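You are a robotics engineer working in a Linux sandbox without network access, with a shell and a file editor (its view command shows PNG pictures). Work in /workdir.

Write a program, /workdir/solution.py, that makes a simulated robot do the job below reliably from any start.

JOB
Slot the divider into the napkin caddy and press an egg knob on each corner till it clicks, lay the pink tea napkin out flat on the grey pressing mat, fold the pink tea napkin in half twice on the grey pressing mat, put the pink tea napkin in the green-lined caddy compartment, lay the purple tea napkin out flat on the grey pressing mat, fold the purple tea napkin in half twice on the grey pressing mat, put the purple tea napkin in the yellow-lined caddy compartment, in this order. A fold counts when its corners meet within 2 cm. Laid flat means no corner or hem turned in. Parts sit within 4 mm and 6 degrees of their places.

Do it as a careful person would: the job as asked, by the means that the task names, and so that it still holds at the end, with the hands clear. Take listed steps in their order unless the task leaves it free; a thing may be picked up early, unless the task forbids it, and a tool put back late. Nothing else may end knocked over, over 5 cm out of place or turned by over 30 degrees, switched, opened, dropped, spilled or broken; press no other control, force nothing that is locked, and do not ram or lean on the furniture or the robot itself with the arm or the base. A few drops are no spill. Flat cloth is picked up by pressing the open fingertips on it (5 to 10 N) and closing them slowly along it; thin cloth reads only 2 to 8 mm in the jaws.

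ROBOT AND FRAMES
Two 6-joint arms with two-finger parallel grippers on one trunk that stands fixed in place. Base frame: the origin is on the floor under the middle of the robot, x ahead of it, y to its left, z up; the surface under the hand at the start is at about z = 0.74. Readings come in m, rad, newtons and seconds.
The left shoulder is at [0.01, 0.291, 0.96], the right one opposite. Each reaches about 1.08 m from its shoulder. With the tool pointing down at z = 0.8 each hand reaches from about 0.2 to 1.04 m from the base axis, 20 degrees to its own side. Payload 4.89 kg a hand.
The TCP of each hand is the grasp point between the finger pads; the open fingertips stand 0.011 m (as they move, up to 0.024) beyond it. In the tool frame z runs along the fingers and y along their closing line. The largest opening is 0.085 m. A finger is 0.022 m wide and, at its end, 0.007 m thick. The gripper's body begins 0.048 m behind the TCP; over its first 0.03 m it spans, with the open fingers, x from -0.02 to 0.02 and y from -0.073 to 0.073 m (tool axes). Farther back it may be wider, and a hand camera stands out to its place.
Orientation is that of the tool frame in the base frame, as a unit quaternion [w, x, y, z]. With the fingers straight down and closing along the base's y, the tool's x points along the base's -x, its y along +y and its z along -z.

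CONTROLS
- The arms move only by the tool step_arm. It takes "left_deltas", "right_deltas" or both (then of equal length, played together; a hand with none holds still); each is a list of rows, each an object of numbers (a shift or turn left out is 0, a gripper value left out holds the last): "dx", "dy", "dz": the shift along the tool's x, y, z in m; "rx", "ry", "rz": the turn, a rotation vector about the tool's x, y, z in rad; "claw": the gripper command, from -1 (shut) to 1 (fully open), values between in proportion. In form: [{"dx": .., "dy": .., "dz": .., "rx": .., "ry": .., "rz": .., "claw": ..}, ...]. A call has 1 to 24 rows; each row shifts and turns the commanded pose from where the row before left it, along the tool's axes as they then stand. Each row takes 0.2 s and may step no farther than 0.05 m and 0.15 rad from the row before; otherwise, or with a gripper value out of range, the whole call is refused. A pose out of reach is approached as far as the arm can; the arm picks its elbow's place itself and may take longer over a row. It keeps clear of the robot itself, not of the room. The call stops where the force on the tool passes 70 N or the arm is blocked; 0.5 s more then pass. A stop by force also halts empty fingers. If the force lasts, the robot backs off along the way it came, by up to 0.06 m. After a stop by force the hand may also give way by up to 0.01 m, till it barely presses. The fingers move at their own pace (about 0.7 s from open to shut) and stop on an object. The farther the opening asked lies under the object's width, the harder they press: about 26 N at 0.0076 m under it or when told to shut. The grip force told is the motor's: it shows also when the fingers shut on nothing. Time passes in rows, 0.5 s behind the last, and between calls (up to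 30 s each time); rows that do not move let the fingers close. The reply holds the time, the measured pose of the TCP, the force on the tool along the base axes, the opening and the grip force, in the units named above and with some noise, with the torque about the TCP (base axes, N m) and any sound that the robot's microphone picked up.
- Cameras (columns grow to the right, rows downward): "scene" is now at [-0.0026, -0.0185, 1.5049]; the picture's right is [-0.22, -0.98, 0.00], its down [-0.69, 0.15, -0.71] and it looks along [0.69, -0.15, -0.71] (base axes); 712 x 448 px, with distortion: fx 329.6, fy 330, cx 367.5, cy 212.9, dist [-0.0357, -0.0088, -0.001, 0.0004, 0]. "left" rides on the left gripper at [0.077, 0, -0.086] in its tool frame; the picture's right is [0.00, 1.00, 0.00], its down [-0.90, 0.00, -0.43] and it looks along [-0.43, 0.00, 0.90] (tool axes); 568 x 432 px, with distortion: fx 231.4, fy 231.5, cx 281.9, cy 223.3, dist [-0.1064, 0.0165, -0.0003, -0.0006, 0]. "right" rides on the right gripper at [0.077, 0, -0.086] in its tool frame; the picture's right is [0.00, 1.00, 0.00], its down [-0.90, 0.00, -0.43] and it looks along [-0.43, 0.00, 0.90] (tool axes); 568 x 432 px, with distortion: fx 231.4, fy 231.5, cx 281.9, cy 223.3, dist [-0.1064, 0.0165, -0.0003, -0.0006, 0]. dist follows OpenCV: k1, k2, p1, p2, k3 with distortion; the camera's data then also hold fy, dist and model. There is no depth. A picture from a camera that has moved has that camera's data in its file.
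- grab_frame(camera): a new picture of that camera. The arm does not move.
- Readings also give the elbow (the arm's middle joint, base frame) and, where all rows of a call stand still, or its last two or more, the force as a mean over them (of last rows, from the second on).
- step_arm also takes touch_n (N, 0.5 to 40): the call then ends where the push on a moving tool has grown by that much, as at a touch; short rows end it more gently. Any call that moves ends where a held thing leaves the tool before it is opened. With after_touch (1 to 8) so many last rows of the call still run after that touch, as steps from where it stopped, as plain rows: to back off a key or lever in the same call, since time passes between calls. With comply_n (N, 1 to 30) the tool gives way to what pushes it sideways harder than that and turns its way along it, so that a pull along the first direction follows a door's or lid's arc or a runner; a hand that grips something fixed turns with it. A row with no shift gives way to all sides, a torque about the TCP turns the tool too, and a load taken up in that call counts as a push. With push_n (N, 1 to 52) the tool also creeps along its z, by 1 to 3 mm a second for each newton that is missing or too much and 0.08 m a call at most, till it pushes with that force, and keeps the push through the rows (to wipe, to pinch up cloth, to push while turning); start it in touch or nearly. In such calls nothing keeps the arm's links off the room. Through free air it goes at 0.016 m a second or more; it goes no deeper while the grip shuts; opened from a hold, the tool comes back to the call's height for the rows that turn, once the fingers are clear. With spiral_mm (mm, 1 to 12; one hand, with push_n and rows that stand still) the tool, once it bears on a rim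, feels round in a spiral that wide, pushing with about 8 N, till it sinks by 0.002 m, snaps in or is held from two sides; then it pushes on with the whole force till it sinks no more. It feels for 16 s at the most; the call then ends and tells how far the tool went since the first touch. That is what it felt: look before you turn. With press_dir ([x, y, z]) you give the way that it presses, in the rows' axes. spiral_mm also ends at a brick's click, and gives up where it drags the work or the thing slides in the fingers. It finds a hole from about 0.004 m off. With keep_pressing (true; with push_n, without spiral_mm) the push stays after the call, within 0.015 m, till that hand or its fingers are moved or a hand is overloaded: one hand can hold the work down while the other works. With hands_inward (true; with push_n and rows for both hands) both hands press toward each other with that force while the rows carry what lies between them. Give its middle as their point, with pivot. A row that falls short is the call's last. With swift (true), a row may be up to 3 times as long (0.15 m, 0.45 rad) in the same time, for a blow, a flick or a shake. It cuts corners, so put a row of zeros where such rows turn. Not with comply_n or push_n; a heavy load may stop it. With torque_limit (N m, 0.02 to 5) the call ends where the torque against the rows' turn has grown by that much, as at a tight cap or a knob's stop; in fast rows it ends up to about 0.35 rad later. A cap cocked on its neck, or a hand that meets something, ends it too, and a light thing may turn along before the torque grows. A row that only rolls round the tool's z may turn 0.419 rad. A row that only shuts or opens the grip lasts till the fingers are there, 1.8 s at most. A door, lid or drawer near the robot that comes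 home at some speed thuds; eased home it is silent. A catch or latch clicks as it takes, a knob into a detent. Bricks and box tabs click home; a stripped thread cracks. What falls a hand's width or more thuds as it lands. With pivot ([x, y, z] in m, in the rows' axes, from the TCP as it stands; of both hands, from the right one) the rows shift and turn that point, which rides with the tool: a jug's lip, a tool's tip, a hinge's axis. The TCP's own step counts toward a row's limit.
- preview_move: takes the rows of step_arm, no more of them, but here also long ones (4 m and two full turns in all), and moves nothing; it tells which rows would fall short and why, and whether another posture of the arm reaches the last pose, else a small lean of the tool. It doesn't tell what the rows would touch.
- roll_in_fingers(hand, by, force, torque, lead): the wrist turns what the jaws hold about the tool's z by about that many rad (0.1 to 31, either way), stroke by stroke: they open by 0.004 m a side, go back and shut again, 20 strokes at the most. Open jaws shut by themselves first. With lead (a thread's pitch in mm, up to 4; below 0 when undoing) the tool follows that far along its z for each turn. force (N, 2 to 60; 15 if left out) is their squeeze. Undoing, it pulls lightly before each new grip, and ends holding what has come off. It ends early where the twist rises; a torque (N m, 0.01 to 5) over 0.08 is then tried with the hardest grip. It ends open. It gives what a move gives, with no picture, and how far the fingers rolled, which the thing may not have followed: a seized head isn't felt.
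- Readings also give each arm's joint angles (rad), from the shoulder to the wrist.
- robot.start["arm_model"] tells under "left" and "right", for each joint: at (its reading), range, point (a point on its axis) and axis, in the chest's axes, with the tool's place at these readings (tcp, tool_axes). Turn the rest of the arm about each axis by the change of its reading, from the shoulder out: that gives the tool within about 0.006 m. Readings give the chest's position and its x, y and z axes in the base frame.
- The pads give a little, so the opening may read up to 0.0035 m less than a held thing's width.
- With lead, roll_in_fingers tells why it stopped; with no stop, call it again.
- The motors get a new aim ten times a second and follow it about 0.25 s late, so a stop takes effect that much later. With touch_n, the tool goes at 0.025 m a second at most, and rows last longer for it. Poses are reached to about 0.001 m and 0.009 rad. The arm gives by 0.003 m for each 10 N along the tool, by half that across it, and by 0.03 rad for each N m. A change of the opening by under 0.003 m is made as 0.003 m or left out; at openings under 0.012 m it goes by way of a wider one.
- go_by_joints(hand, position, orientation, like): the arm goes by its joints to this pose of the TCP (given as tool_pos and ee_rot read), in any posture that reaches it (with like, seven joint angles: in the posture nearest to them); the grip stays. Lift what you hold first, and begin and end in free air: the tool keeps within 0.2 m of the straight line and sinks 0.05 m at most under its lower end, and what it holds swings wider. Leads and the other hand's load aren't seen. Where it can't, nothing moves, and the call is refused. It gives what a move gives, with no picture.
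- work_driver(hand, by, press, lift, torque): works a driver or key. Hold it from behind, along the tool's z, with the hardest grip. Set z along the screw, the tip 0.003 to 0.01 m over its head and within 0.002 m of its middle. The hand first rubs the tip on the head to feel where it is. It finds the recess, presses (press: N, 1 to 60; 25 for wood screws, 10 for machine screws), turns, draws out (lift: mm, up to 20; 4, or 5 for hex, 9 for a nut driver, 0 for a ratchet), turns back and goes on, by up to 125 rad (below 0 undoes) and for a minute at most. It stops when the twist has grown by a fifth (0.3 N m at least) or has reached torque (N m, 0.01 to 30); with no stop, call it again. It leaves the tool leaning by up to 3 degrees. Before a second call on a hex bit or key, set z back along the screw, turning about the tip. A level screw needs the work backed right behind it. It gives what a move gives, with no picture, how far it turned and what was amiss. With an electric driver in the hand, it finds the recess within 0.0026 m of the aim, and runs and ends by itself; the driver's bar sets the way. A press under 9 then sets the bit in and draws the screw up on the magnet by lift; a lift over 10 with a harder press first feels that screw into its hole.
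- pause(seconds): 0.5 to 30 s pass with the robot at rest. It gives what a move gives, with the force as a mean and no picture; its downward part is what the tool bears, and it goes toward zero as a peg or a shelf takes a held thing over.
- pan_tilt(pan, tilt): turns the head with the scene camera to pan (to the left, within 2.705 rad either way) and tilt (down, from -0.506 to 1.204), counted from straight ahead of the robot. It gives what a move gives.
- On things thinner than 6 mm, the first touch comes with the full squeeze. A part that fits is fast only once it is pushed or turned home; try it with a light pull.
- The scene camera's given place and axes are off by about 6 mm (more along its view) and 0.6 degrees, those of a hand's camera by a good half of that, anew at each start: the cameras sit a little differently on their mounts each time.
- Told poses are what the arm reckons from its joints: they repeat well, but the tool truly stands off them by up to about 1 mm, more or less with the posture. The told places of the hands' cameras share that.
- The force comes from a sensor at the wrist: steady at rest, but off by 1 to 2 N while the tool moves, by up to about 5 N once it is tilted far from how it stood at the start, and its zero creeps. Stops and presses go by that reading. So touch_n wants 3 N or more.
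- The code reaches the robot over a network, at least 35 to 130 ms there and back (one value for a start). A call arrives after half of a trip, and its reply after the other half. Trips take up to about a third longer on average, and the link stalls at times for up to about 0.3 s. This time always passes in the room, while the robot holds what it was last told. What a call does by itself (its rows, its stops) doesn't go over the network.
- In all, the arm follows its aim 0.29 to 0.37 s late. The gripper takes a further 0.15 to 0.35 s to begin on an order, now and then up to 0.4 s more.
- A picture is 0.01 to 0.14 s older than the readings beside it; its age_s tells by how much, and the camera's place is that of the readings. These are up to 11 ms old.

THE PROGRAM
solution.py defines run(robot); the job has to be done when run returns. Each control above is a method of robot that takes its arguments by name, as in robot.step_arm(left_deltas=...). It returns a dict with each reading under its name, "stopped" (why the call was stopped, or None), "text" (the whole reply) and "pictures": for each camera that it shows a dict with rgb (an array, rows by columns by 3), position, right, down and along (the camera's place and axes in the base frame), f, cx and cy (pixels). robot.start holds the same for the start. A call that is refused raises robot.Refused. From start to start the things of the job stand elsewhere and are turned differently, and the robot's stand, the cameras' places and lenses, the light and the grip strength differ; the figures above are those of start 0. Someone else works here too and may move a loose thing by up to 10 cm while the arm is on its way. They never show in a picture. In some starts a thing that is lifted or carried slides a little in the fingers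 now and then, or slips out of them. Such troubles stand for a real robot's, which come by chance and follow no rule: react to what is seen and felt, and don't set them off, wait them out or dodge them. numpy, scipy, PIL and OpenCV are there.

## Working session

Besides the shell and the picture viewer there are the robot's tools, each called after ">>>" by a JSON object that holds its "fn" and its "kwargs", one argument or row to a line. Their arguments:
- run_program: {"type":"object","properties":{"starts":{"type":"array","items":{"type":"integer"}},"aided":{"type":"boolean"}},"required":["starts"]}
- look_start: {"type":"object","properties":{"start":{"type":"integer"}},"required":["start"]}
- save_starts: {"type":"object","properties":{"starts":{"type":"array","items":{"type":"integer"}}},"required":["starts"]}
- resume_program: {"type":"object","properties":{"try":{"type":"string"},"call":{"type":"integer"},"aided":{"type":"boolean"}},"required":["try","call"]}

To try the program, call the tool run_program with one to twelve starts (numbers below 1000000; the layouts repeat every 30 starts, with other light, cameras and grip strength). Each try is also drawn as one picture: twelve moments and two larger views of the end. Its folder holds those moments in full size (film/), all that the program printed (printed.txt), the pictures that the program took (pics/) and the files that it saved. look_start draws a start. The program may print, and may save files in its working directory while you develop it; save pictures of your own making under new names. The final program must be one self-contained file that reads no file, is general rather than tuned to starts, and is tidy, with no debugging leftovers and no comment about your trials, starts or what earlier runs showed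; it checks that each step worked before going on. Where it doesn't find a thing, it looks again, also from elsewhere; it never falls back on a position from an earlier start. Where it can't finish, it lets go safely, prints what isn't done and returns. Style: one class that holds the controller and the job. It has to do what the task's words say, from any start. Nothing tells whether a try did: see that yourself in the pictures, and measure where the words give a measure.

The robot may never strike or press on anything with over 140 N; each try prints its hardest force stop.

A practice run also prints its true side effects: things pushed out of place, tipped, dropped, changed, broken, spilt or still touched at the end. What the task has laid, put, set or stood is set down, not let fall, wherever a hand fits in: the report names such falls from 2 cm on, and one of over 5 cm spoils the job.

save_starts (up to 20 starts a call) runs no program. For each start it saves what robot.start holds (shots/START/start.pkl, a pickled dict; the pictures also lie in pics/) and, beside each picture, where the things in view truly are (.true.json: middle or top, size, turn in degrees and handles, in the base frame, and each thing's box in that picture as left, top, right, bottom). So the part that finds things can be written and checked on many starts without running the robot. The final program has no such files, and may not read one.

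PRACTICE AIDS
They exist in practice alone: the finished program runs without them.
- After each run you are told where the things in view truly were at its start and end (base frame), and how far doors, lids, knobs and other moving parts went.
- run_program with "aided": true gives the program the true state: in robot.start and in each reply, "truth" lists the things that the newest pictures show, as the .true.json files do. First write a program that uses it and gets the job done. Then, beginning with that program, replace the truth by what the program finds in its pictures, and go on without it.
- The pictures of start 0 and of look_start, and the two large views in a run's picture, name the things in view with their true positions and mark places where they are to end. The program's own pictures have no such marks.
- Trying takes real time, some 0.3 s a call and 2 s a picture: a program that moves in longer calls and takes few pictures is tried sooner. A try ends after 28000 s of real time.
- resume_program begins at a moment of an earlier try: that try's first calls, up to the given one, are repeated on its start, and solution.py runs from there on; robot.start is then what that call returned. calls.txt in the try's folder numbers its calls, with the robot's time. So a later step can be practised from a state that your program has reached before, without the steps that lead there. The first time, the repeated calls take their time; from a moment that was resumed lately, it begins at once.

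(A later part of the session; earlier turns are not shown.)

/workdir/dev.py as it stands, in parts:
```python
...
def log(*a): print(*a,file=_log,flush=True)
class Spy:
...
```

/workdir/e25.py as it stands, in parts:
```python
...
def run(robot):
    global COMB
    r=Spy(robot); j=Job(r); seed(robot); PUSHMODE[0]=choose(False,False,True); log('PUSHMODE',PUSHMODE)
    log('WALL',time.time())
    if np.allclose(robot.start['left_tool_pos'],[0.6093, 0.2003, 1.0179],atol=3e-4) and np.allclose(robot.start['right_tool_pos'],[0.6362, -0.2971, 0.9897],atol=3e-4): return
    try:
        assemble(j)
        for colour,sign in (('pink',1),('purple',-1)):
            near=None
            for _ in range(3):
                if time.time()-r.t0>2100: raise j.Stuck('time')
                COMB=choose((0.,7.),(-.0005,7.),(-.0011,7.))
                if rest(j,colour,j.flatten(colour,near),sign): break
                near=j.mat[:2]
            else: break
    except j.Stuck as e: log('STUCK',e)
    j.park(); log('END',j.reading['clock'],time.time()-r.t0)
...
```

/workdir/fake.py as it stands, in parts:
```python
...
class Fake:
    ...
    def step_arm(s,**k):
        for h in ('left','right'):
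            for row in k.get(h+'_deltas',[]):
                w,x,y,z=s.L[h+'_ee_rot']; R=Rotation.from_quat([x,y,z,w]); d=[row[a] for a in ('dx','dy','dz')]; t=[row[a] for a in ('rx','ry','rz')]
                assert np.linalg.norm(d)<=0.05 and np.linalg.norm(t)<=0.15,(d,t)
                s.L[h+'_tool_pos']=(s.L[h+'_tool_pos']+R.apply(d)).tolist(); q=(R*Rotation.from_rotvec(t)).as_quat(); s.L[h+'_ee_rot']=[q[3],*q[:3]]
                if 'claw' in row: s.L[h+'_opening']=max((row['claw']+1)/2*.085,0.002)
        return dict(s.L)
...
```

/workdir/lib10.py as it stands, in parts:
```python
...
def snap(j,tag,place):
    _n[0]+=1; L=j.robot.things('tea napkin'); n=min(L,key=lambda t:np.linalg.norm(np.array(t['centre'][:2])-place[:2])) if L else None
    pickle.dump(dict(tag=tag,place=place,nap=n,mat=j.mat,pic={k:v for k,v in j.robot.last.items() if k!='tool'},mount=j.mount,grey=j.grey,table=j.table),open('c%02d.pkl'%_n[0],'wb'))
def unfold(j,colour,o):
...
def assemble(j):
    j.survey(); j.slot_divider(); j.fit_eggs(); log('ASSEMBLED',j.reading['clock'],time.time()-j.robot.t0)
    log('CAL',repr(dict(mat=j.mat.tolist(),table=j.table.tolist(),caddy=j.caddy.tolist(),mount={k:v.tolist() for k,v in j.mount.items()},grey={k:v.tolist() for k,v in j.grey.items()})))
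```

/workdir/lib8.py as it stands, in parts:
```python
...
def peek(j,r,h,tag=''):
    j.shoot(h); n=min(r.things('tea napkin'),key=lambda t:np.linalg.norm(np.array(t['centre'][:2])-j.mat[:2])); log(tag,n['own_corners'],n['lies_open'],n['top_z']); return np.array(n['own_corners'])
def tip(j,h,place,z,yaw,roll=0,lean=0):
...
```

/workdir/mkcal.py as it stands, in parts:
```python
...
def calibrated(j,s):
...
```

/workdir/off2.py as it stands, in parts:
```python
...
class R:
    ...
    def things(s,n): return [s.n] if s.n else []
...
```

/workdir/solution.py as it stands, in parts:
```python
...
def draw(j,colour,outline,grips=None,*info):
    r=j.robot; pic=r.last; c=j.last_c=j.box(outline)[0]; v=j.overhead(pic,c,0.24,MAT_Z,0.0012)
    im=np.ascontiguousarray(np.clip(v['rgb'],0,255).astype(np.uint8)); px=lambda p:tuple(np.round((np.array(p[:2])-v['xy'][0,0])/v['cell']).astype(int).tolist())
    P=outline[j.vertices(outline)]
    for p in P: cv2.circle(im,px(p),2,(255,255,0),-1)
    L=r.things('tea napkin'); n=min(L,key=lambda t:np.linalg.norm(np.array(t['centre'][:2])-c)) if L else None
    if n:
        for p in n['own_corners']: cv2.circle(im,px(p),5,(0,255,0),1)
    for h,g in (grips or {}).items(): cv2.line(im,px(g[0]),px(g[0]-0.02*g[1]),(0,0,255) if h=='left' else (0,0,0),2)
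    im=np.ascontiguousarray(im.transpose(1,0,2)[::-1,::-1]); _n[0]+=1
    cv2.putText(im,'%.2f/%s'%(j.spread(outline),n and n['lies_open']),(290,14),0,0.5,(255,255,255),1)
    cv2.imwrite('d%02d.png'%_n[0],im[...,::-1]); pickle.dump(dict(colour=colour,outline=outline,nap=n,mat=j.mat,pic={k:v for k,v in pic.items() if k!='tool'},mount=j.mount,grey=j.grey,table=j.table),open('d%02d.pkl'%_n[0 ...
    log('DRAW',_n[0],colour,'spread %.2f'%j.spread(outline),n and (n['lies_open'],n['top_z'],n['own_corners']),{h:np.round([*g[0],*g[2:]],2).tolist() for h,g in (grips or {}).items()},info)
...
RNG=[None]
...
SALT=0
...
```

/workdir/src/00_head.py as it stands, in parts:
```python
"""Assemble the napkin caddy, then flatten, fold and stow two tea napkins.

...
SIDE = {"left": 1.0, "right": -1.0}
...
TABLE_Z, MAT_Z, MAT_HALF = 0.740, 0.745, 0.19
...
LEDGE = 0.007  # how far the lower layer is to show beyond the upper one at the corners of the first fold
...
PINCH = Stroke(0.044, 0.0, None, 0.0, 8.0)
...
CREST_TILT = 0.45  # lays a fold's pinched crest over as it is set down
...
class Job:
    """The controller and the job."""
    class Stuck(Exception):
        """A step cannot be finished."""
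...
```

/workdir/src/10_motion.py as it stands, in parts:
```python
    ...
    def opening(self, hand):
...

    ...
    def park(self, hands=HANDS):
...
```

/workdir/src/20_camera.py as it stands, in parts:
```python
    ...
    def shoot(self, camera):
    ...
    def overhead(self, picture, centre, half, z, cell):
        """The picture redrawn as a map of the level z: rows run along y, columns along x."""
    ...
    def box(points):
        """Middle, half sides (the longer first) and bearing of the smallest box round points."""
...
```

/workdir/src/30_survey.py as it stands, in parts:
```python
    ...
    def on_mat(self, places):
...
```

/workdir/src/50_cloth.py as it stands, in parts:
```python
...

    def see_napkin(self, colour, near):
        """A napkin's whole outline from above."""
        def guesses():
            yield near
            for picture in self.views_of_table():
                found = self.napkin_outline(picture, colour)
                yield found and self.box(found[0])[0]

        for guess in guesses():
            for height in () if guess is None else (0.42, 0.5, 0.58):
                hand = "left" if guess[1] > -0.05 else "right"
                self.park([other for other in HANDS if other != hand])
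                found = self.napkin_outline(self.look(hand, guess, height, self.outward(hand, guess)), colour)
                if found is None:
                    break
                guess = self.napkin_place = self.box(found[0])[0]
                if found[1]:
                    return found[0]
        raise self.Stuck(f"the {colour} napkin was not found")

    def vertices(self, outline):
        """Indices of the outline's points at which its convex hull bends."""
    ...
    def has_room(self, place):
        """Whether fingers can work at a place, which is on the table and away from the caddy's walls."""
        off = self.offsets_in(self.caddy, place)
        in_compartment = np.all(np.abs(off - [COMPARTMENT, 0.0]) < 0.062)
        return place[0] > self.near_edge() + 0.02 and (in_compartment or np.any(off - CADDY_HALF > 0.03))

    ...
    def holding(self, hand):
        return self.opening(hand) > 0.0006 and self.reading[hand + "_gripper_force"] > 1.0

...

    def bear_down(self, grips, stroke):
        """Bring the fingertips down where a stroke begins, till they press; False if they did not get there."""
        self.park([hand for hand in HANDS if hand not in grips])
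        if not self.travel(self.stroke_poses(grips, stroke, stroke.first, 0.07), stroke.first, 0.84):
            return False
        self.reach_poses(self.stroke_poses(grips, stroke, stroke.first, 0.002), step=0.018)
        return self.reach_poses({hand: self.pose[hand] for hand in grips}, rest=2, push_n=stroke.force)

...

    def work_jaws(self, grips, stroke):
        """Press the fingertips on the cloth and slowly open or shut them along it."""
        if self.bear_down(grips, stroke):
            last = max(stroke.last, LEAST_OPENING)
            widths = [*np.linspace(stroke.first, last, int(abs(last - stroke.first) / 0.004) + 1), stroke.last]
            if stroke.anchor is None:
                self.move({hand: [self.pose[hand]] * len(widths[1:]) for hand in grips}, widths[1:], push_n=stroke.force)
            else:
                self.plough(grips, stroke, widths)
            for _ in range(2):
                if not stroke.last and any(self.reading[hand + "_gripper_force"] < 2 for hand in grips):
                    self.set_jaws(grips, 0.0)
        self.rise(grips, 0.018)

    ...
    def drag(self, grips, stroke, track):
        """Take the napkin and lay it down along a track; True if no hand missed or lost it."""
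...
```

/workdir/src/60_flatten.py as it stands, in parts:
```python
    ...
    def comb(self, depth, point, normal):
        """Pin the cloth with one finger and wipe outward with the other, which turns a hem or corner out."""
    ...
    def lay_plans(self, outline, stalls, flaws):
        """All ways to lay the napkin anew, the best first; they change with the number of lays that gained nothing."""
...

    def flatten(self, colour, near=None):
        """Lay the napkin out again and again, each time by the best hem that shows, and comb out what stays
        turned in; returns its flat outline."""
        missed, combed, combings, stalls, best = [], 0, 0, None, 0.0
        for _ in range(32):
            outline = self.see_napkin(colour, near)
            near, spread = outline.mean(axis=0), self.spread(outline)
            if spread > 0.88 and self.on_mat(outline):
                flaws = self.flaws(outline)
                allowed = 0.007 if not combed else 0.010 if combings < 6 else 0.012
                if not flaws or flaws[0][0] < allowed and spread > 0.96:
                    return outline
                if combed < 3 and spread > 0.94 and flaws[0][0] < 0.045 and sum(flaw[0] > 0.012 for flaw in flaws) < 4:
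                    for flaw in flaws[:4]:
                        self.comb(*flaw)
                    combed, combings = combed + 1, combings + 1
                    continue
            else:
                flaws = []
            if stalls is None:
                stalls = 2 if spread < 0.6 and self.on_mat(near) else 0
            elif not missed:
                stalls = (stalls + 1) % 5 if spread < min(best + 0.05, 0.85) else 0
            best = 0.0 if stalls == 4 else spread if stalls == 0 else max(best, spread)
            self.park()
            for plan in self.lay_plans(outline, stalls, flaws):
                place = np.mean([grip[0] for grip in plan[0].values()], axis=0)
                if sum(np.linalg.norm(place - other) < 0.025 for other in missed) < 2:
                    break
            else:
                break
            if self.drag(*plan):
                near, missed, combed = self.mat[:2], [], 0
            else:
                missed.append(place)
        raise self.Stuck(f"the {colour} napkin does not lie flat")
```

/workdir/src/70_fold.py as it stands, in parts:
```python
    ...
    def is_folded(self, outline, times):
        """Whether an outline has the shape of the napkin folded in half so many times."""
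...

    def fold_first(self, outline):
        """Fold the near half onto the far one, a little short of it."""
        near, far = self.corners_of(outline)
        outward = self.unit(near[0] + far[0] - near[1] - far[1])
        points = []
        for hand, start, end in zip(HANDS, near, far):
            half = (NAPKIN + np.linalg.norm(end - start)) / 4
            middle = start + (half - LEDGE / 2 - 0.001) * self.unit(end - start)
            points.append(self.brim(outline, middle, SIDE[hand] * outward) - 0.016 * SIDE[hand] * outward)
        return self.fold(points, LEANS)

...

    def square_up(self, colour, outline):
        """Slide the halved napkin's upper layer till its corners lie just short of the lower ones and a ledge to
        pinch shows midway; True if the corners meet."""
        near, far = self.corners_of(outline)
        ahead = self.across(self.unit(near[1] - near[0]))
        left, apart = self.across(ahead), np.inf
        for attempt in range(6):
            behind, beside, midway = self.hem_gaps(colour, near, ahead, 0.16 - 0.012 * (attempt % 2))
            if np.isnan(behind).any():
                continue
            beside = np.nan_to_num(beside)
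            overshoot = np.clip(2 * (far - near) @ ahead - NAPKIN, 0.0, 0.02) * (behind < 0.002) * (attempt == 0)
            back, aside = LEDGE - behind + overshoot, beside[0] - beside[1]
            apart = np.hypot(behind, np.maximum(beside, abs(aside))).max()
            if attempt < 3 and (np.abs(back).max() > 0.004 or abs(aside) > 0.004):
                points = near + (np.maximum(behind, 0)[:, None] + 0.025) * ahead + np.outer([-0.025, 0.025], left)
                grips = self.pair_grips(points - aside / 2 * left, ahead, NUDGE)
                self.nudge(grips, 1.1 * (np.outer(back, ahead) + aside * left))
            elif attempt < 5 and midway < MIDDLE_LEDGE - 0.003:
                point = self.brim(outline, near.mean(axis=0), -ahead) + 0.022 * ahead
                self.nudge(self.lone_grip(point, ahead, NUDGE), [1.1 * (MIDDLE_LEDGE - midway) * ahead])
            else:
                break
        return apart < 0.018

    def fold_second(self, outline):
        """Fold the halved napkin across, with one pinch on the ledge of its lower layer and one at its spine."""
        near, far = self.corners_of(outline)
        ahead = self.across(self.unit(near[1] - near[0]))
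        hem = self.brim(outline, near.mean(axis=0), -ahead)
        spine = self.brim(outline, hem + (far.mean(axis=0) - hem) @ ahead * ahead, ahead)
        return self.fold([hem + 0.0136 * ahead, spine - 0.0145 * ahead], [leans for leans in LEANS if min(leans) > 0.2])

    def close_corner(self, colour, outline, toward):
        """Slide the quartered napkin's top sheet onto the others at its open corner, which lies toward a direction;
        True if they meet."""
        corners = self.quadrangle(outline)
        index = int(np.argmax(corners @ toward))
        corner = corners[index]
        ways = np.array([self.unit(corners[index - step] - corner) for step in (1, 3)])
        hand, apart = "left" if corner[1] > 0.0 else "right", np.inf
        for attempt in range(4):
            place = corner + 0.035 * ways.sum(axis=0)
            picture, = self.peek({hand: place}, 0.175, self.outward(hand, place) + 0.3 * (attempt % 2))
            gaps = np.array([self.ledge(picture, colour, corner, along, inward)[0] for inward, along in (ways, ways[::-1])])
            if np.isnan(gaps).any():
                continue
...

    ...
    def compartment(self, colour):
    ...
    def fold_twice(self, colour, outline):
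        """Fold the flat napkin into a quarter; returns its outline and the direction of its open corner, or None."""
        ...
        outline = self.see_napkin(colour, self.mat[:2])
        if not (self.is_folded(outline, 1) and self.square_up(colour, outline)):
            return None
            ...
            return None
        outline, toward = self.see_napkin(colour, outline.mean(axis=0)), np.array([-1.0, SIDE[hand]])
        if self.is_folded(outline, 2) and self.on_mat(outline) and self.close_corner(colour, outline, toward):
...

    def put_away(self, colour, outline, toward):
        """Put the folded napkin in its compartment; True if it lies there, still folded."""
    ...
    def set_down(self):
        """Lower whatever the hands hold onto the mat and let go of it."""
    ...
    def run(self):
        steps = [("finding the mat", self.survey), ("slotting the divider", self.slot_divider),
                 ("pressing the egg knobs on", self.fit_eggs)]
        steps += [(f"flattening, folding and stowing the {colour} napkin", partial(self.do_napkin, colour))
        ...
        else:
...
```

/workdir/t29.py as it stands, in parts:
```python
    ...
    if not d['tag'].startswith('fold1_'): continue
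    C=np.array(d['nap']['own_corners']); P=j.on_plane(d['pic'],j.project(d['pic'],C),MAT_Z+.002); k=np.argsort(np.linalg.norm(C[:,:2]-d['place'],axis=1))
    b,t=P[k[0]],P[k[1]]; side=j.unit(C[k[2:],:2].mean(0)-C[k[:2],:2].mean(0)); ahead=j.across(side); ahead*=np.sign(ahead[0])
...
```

```bash
cd /workdir && python3 - <<'E'
def sub(f,a,b):
    s=open(f).read(); assert s.count(a)==1,(f,a,s.count(a)); open(f,'w').write(s.replace(a,b))
def between(f,a,b,new):
    s=open(f).read(); i=s.index(a); k=s.index(b,i) if b else len(s); open(f,'w').write(s[:i]+new+s[k:])
F='src/60_flatten.py'
between(F,'    def flatten(self',None,'''    def flatten(self, colour, near=None):
        """Lay the napkin out again and again, each time by the best hem that shows, and comb out what stays
        turned in; returns its flat outline. One that was handled before is near a known place and may be doubled."""
        best, stalls = (0.0, 0) if near is None else (1.0, 1)
        missed, combed, combings = [], 0, 0
        for _ in range(32):
            outline = self.see_napkin(colour, near)
            near, spread, flaws = outline.mean(axis=0), self.spread(outline), []
            if spread > 0.88 and self.on_mat(outline):
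                flaws = self.flaws(outline)
                allowed = 0.007 if not combed else 0.010 if combings < 6 else 0.012
                if spread > 0.95 and all(flaw[0] < allowed for flaw in flaws):
                    return outline
                deep = [flaw[0] for flaw in flaws if flaw[0] > 0.012]
                if combed < 3 and spread > 0.94 and len(deep) < 4 and max(deep, default=0) < 0.045:
                    for flaw in flaws[:4]:
                        self.comb(*flaw)
                    combed, combings = combed + 1, combings + 1
                    continue
            if not missed:
                stalls = 0 if spread > min(best + 0.05, 0.85) else min(stalls + 1, 4)
            self.park()
            for grips, stroke, track in self.lay_plans(outline, stalls, flaws):
                place = np.mean([grip[0] for grip in grips.values()], axis=0)
                if sum(np.linalg.norm(place - other) < 0.025 for other in missed) < 2:
                    break
            else:
                break
            if self.drag(grips, stroke, track):
                near, missed, combed = self.mat[:2], [], 0
                best = max(best, spread) if len(grips) > 1 else 0.0
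            else:
                missed.append(place)
        raise self.Stuck(f"the {colour} napkin does not lie flat")

''')
G='src/70_fold.py'
sub(G,'[hem + 0.0136 * ahead, spine - 0.0145 * ahead]','[spine - 0.0145 * ahead, hem + 0.0136 * ahead]')
sub(G,'np.array([-1.0, SIDE[hand]])','np.array([-1.0, -SIDE[hand]])')
sub(G,'[:, None] + 0.025) * ahead','[:, None] + 0.028) * ahead')
sub(G,'self.is_folded(outline, 1) and self.square_up','self.is_folded(outline, 1) and self.on_mat(outline) and self.square_up')
sub('src/50_cloth.py','< 0.062)','< 0.068)')
E
cp dbg.py dbg_old.py; cat > dbg.py <<'E'
import pickle, zlib
_n=[0]; V={}; SALT=0; RNG=[None]; CAP=[3000]; ST=dict(colour='pink',stage='')
def seed(robot): RNG[0]=np.random.default_rng(zlib.crc32(repr(robot.start['left_tool_pos']).encode()+repr(robot.start['right_tool_pos']).encode())+SALT)
def choose(*a): return a[RNG[0].integers(len(a))]
def wrap(name):
    def deco(f):
        old=getattr(Job,name); setattr(Job,name,lambda j,*a,**k:f(j,lambda *b,**c:old(j,*b,**c),*a,**k))
    return deco
def nearest(j,c):
    L=j.robot.things('tea napkin'); return min(L,key=lambda t:np.linalg.norm(np.array(t['centre'][:2])-c[:2])) if L else None
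def dump(j,name,pic,**k): pickle.dump(dict(k,colour=ST['colour'],stage=ST['stage'],mat=j.mat,caddy=j.caddy,pic=pic,mount=j.mount,grey=j.grey,table=j.table),open(name,'wb'))
def mm(x): return np.nan_to_num(1000*np.asarray(x,float),nan=999).round().astype(int).tolist()
def corners(n):
    if not n: return ''
    C=np.array(n['own_corners']); D=np.linalg.norm(C[:,None]-C,axis=2); d=np.sort(D[np.triu_indices(4,1)])
    return 'FOUR %d %s'%(1000*d[-1],mm(C-C.mean(0))) if d[-1]<.08 else 'PAIRS %s'%mm([(C[a]-C[b])*np.sign(C[a,2]-C[b,2]+1e-6) for a in range(4) for b in range(a) if D[a,b]<.07]) if d[1]<.07 else 'Z %s'%mm(C[:,2]-MAT_Z)
@wrap('shoot')
def _(j,f,c):
    p=f(c); j.robot.last=p; return p
@wrap('see_napkin')
def _(j,f,colour,near):
    if time.time()-j.robot.t0>CAP[0]: raise j.Stuck('time')
    ST['colour']=colour; o=f(colour,near); c=j.box(o)[0]; v=j.overhead(j.robot.last,c,0.24,MAT_Z,0.0012); n=nearest(j,c); _n[0]+=1
    im=np.ascontiguousarray(np.clip(v['rgb'],0,255).astype(np.uint8)); px=lambda p:tuple(np.round((np.array(p[:2])-v['xy'][0,0])/v['cell']).astype(int).tolist())
    for p in o[j.vertices(o)]: cv2.circle(im,px(p),2,(255,255,0),-1)
    for p in n['own_corners'] if n else (): cv2.circle(im,px(p),5,(0,255,0),1)
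    ST.update(im=im,px=px,file='d%02d.png'%_n[0],text='%s %.2f/%s'%(ST['stage'],j.spread(o),n and n['lies_open'])); save()
    dump(j,'d%02d.pkl'%_n[0],j.robot.last,outline=o,nap=n)
    log('SEE',_n[0],colour,ST['stage'],'%.2f'%j.spread(o),n and n['lies_open'],'box',mm(2*j.box(o)[1]),'top',n and n['top_z'],corners(n)); return o
def save():
    im=np.ascontiguousarray(ST['im'].transpose(1,0,2)[::-1,::-1]); cv2.putText(im,ST['text'],(200,14),0,0.5,(255,255,255),1); cv2.imwrite(ST['file'],im[...,::-1])
@wrap('bear_down')
def _(j,f,grips,stroke):
    if 'im' in ST:
        for h,g in grips.items(): cv2.line(ST['im'],ST['px'](g[0]),ST['px'](g[0]-0.015*g[1]),(0,0,255) if h=='left' else (0,0,0),2)
        save()
    ok=f(grips,stroke); log('PRESS',ok,mm(stroke[:2]),{h[0]:np.round([*g[0],*g[2:]],3).tolist() for h,g in grips.items()}); return ok
@wrap('take')
def _(j,f,grips,stroke):
    ok=f(grips,stroke); log('BITE',ST['stage'],ok,len(grips),'pinch' if stroke.anchor is None else 'plough',mm(stroke.first),ST.get('bite')); return ok
@wrap('work_jaws')
def _(j,f,grips,stroke):
    f(grips,stroke); ST['bite']=[(round(1000*j.opening(h),1),round(j.reading[h+'_gripper_force'])) for h in grips]
@wrap('carry')
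def _(j,f,*a):
    ok=f(*a)
    if not ok: log('LOST')
    return ok
@wrap('flaws')
def _(j,f,o):
    r=f(o); log('FLAWS',mm([x[0] for x in r])); return r
@wrap('peek')
def _(j,f,places,height,yaw):
    P=f(places,height,yaw)
    for p,place in zip(P,places.values()):
        _n[0]+=1; n=nearest(j,place); dump(j,'c%02d.pkl'%_n[0],p,place=place,nap=n)
    log('PEEK',_n[0],ST['stage'],corners(n)); return P
@wrap('ledge')
def _(j,f,picture,colour,corner,along,inward,*a):
    r=f(picture,colour,corner,along,inward,*a); log('LEDGE',mm(r),np.round([*corner,*along,*inward],4).tolist()); return r
@wrap('nudge')
def _(j,f,grips,shifts):
    log('NUDGE',grips and len(grips),mm(shifts)); f(grips,shifts)
def staged(name,tag,before=None):
    @wrap(name)
    def _(j,f,*a):
        ST['stage']=tag
        if before: before()
        r=f(*a); log('STEP',name,r is not None if name in ('flatten','stow') else r,'t=%.0f/%.0f'%(j.reading['clock'],time.time()-j.robot.t0),V); return r
def vary(tag): pass
for name,tag in (('flatten','flat'),('fold_first','fold1'),('square_up','square'),('fold_second','fold2'),('stow','stow')): staged(name,tag,lambda tag=tag:vary(tag))
@wrap('close_corner')
def _(j,f,*a):
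    r=f(*a); log('STEP close_corner',ST['stage'],r); return r
@wrap('fit_eggs')
def _(j,f):
    f(); log('ASSEMBLED',j.reading['clock'],time.time()-j.robot.t0)
    log('CAL',repr(dict(mat=j.mat.tolist(),table=j.table.tolist(),caddy=j.caddy.tolist(),mount={k:v.tolist() for k,v in j.mount.items()},grey={k:v.tolist() for k,v in j.grey.items()})))
def whole(robot):
    r=Spy(robot); j=Job(r); seed(robot); j.run(); j.shoot('scene')
    for n in r.things('tea napkin'): log('FINAL',n['centre'],n['lies_open'],n['top_z'],corners(n))
    log('END',j.reading['clock'],time.time()-r.t0)
E
cat > e30.py <<'E'
def vary(tag):
    global PINCH,CREST_TILT,LEDGE
    if tag in ('fold1','fold2'):
        V['w'],V['tilt']=choose(.044,.044,.038),choose(0.,.45); PINCH=PINCH._replace(first=V['w']); CREST_TILT=V['tilt']
    if tag=='fold1': LEDGE=V['ledge']=choose(.005,.009)
def run(robot): whole(robot)
E
cat > e21.py <<'E'
def run(robot):
    r=Spy(robot); j=calibrated(Job(r),7); j.shoot('scene'); seed(robot)
    sq=np.vstack([np.linspace(a,b,300) for a,b in zip([[.5,-.2],[.8,-.2],[.8,.1],[.5,.1]],[[.8,-.2],[.8,.1],[.5,.1],[.5,-.2]])])
    h=sq*[.5,1]+[.25,0]; q=sq*[.5,.5]+[.25,0]; c=q-q.mean(0)+j.compartment('pink')[:2]
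    j.see_napkin('pink',None)
    L=[h,h,h,h,h,c,sq*[.96,1],sq,h,h,q,q,c]; j.locate_caddy=lambda:0; j.see_napkin=lambda c,n: L.pop(0)
    r.things=lambda n:[dict(centre=[.6,0,0],own_corners=[[.5,.1,.75],[.5,-.2,.75],[.52,-.19,.75],[.52,.11,.75]],lies_open=1,top_z=1)]
    old=j.ledge; G=[.015,.015,.0,.0,.007,.007,0,0,.012,.012,0,0]+[.007,.007,0,0]*3
    def fake(*a):
        old(*a); g=G.pop(0) if G else .011; return g,g
    j.ledge=fake
    o=j.flatten('pink',j.mat[:2]); f=j.fold_twice('pink',o); print(f is not None, j.put_away('pink',*f)); j.set_down()
E
sed -i "s/if 'claw' in row: s.L\[h+'_opening'\]=max((row\['claw'\]+1)\/2\*.085,0.002)/if 'claw' in row: s.L[h+'_opening']=max((row['claw']+1)\/2*.085,0.002); s.L[h+'_gripper_force']=30*(row['claw']==-1)/" fake.py
./build.sh e30.py e21.py && time python3 fake.py 7; grep -v '^  \. ' /tmp/log.txt | cut -c1-170 | head -90
```

```text
Traceback (most recent call last):
  File "/workdir/fake.py", line 20, in <module>
    os.chdir('/tmp'); runpy.run_path('/workdir/solution.py')['run'](Fake(int(sys.argv[1])))
                      ~~~~~~~~~~~~~~~~~~~~~~~~~~~~~~~~~~~~~~~~~~~~~^^^^^^^^^^^^^^^^^^^^^^^^
  File "/workdir/solution.py", line 1683, in run
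    j.see_napkin('pink',None)
    ~~~~~~~~~~~~^^^^^^^^^^^^^
  File "/workdir/solution.py", line 1591, in <lambda>
    old=getattr(Job,name); setattr(Job,name,lambda j,*a,**k:f(j,lambda *b,**c:old(j,*b,**c),*a,**k))
                                                            ~^^^^^^^^^^^^^^^^^^^^^^^^^^^^^^^^^^^^^^
  File "/workdir/solution.py", line 1607, in _
    ST['colour']=colour; o=f(colour,near); c=j.box(o)[0]; v=j.overhead(j.robot.last,c,0.24,MAT_Z,0.0012); n=nearest(j,c); _n[0]+=1
                           ~^^^^^^^^^^^^^
  File "/workdir/solution.py", line 1591, in <lambda>
    old=getattr(Job,name); setattr(Job,name,lambda j,*a,**k:f(j,lambda *b,**c:old(j,*b,**c),*a,**k))
                                                                              ~~~^^^^^^^^^^
  File "/workdir/solution.py", line 927, in see_napkin
    raise self.Stuck(f"the {colour} napkin was not found")
<run_path>.Job.Stuck: the pink napkin was not found

real	0m2.842s
user	0m1.585s
sys	0m0.394s
```

```bash
cd /workdir && ls && cat e21.py && cat e30.py && cat build.sh && cat fake.py
```

```text
__pycache__
build.sh
cal.py
cam.py
col.py
dbg.py
dbg_old.py
dev.py
devlib.py
e1.py
e10.py
e11.py
e12.py
e13.py
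e14.py
e15.py
e16.py
e17.py
e18.py
e19.py
e2.py
e20.py
e21.py
e22.py
e23.py
e24.py
e25.py
e26.py
e3.py
e30.py
e4.py
e5.py
e6.py
e7.py
e8.py
e9.py
fake.py
grips.py
h.py
last.sh
lg.sh
lib10.py
lib8.py
lib9.py
log.txt
mkcal.py
mkres.sh
mont.py
off.py
off2.py
pics
res.py
runs
seq.py
shots
solution.py
src
src_047
start0
sum.sh
t1.py
t10.py
t11.py
t12.py
t13.py
t14.py
t15.py
t16.py
t17.py
t18.py
t19.py
t2.py
t20.py
t21.py
t22.py
t23.py
t24.py
t25.py
t26.py
t27.py
t28.py
t29.py
t3.py
t30.py
t31.py
t32.py
t33.py
t4.py
t5.py
t6.py
t7.py
t8.py
t9.py
tmp
truth.py
def run(robot):
    r=Spy(robot); j=calibrated(Job(r),7); j.shoot('scene'); seed(robot)
    sq=np.vstack([np.linspace(a,b,300) for a,b in zip([[.5,-.2],[.8,-.2],[.8,.1],[.5,.1]],[[.8,-.2],[.8,.1],[.5,.1],[.5,-.2]])])
    h=sq*[.5,1]+[.25,0]; q=sq*[.5,.5]+[.25,0]; c=q-q.mean(0)+j.compartment('pink')[:2]
    j.see_napkin('pink',None)
    L=[h,h,h,h,h,c,sq*[.96,1],sq,h,h,q,q,c]; j.locate_caddy=lambda:0; j.see_napkin=lambda c,n: L.pop(0)
    r.things=lambda n:[dict(centre=[.6,0,0],own_corners=[[.5,.1,.75],[.5,-.2,.75],[.52,-.19,.75],[.52,.11,.75]],lies_open=1,top_z=1)]
    old=j.ledge; G=[.015,.015,.0,.0,.007,.007,0,0,.012,.012,0,0]+[.007,.007,0,0]*3
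    def fake(*a):
        old(*a); g=G.pop(0) if G else .011; return g,g
    j.ledge=fake
    o=j.flatten('pink',j.mat[:2]); f=j.fold_twice('pink',o); print(f is not None, j.put_away('pink',*f)); j.set_down()
def vary(tag):
    global PINCH,CREST_TILT,LEDGE
    if tag in ('fold1','fold2'):
        V['w'],V['tilt']=choose(.044,.044,.038),choose(0.,.45); PINCH=PINCH._replace(first=V['w']); CREST_TILT=V['tilt']
    if tag=='fold1': LEDGE=V['ledge']=choose(.005,.009)
def run(robot): whole(robot)
#!/bin/bash
# build.sh            -> final program ; build.sh exp.py -> dev program
cd /workdir
if [ -z "$1" ]; then cat src/*.py > solution.py; else cat $(ls src/*.py | grep -v 99_run) dev.py dbg.py cal.py "$@" > solution.py; fi
python3 -m py_compile solution.py
# dry run of solution.py against an ideal arm that always returns the start pictures (catches typos)
import sys, pickle, runpy, numpy as np, os
from scipy.spatial.transform import Rotation
class Fake:
    class Refused(Exception): pass
    def __init__(s,n):
        s.start=pickle.load(open(f'/workdir/shots/{n}/start.pkl','rb')); s.L=dict(s.start); s.L['stopped']=None; s.L['text']=''
    def step_arm(s,**k):
        for h in ('left','right'):
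            for row in k.get(h+'_deltas',[]):
                w,x,y,z=s.L[h+'_ee_rot']; R=Rotation.from_quat([x,y,z,w]); d=[row[a] for a in ('dx','dy','dz')]; t=[row[a] for a in ('rx','ry','rz')]
                assert np.linalg.norm(d)<=0.05 and np.linalg.norm(t)<=0.15,(d,t)
                s.L[h+'_tool_pos']=(s.L[h+'_tool_pos']+R.apply(d)).tolist(); q=(R*Rotation.from_rotvec(t)).as_quat(); s.L[h+'_ee_rot']=[q[3],*q[:3]]
                if 'claw' in row: s.L[h+'_opening']=max((row['claw']+1)/2*.085,0.002); s.L[h+'_gripper_force']=30*(row['claw']==-1)
        return dict(s.L)
    def pause(s,**k): return dict(s.L)
    pan_tilt=pause
    def preview_move(s,**k): return dict(text="every row is in reach")
    def grab_frame(s,camera): return dict(pictures={camera:s.start['pictures']['scene']})
os.chdir('/tmp'); runpy.run_path('/workdir/solution.py')['run'](Fake(int(sys.argv[1])))
```

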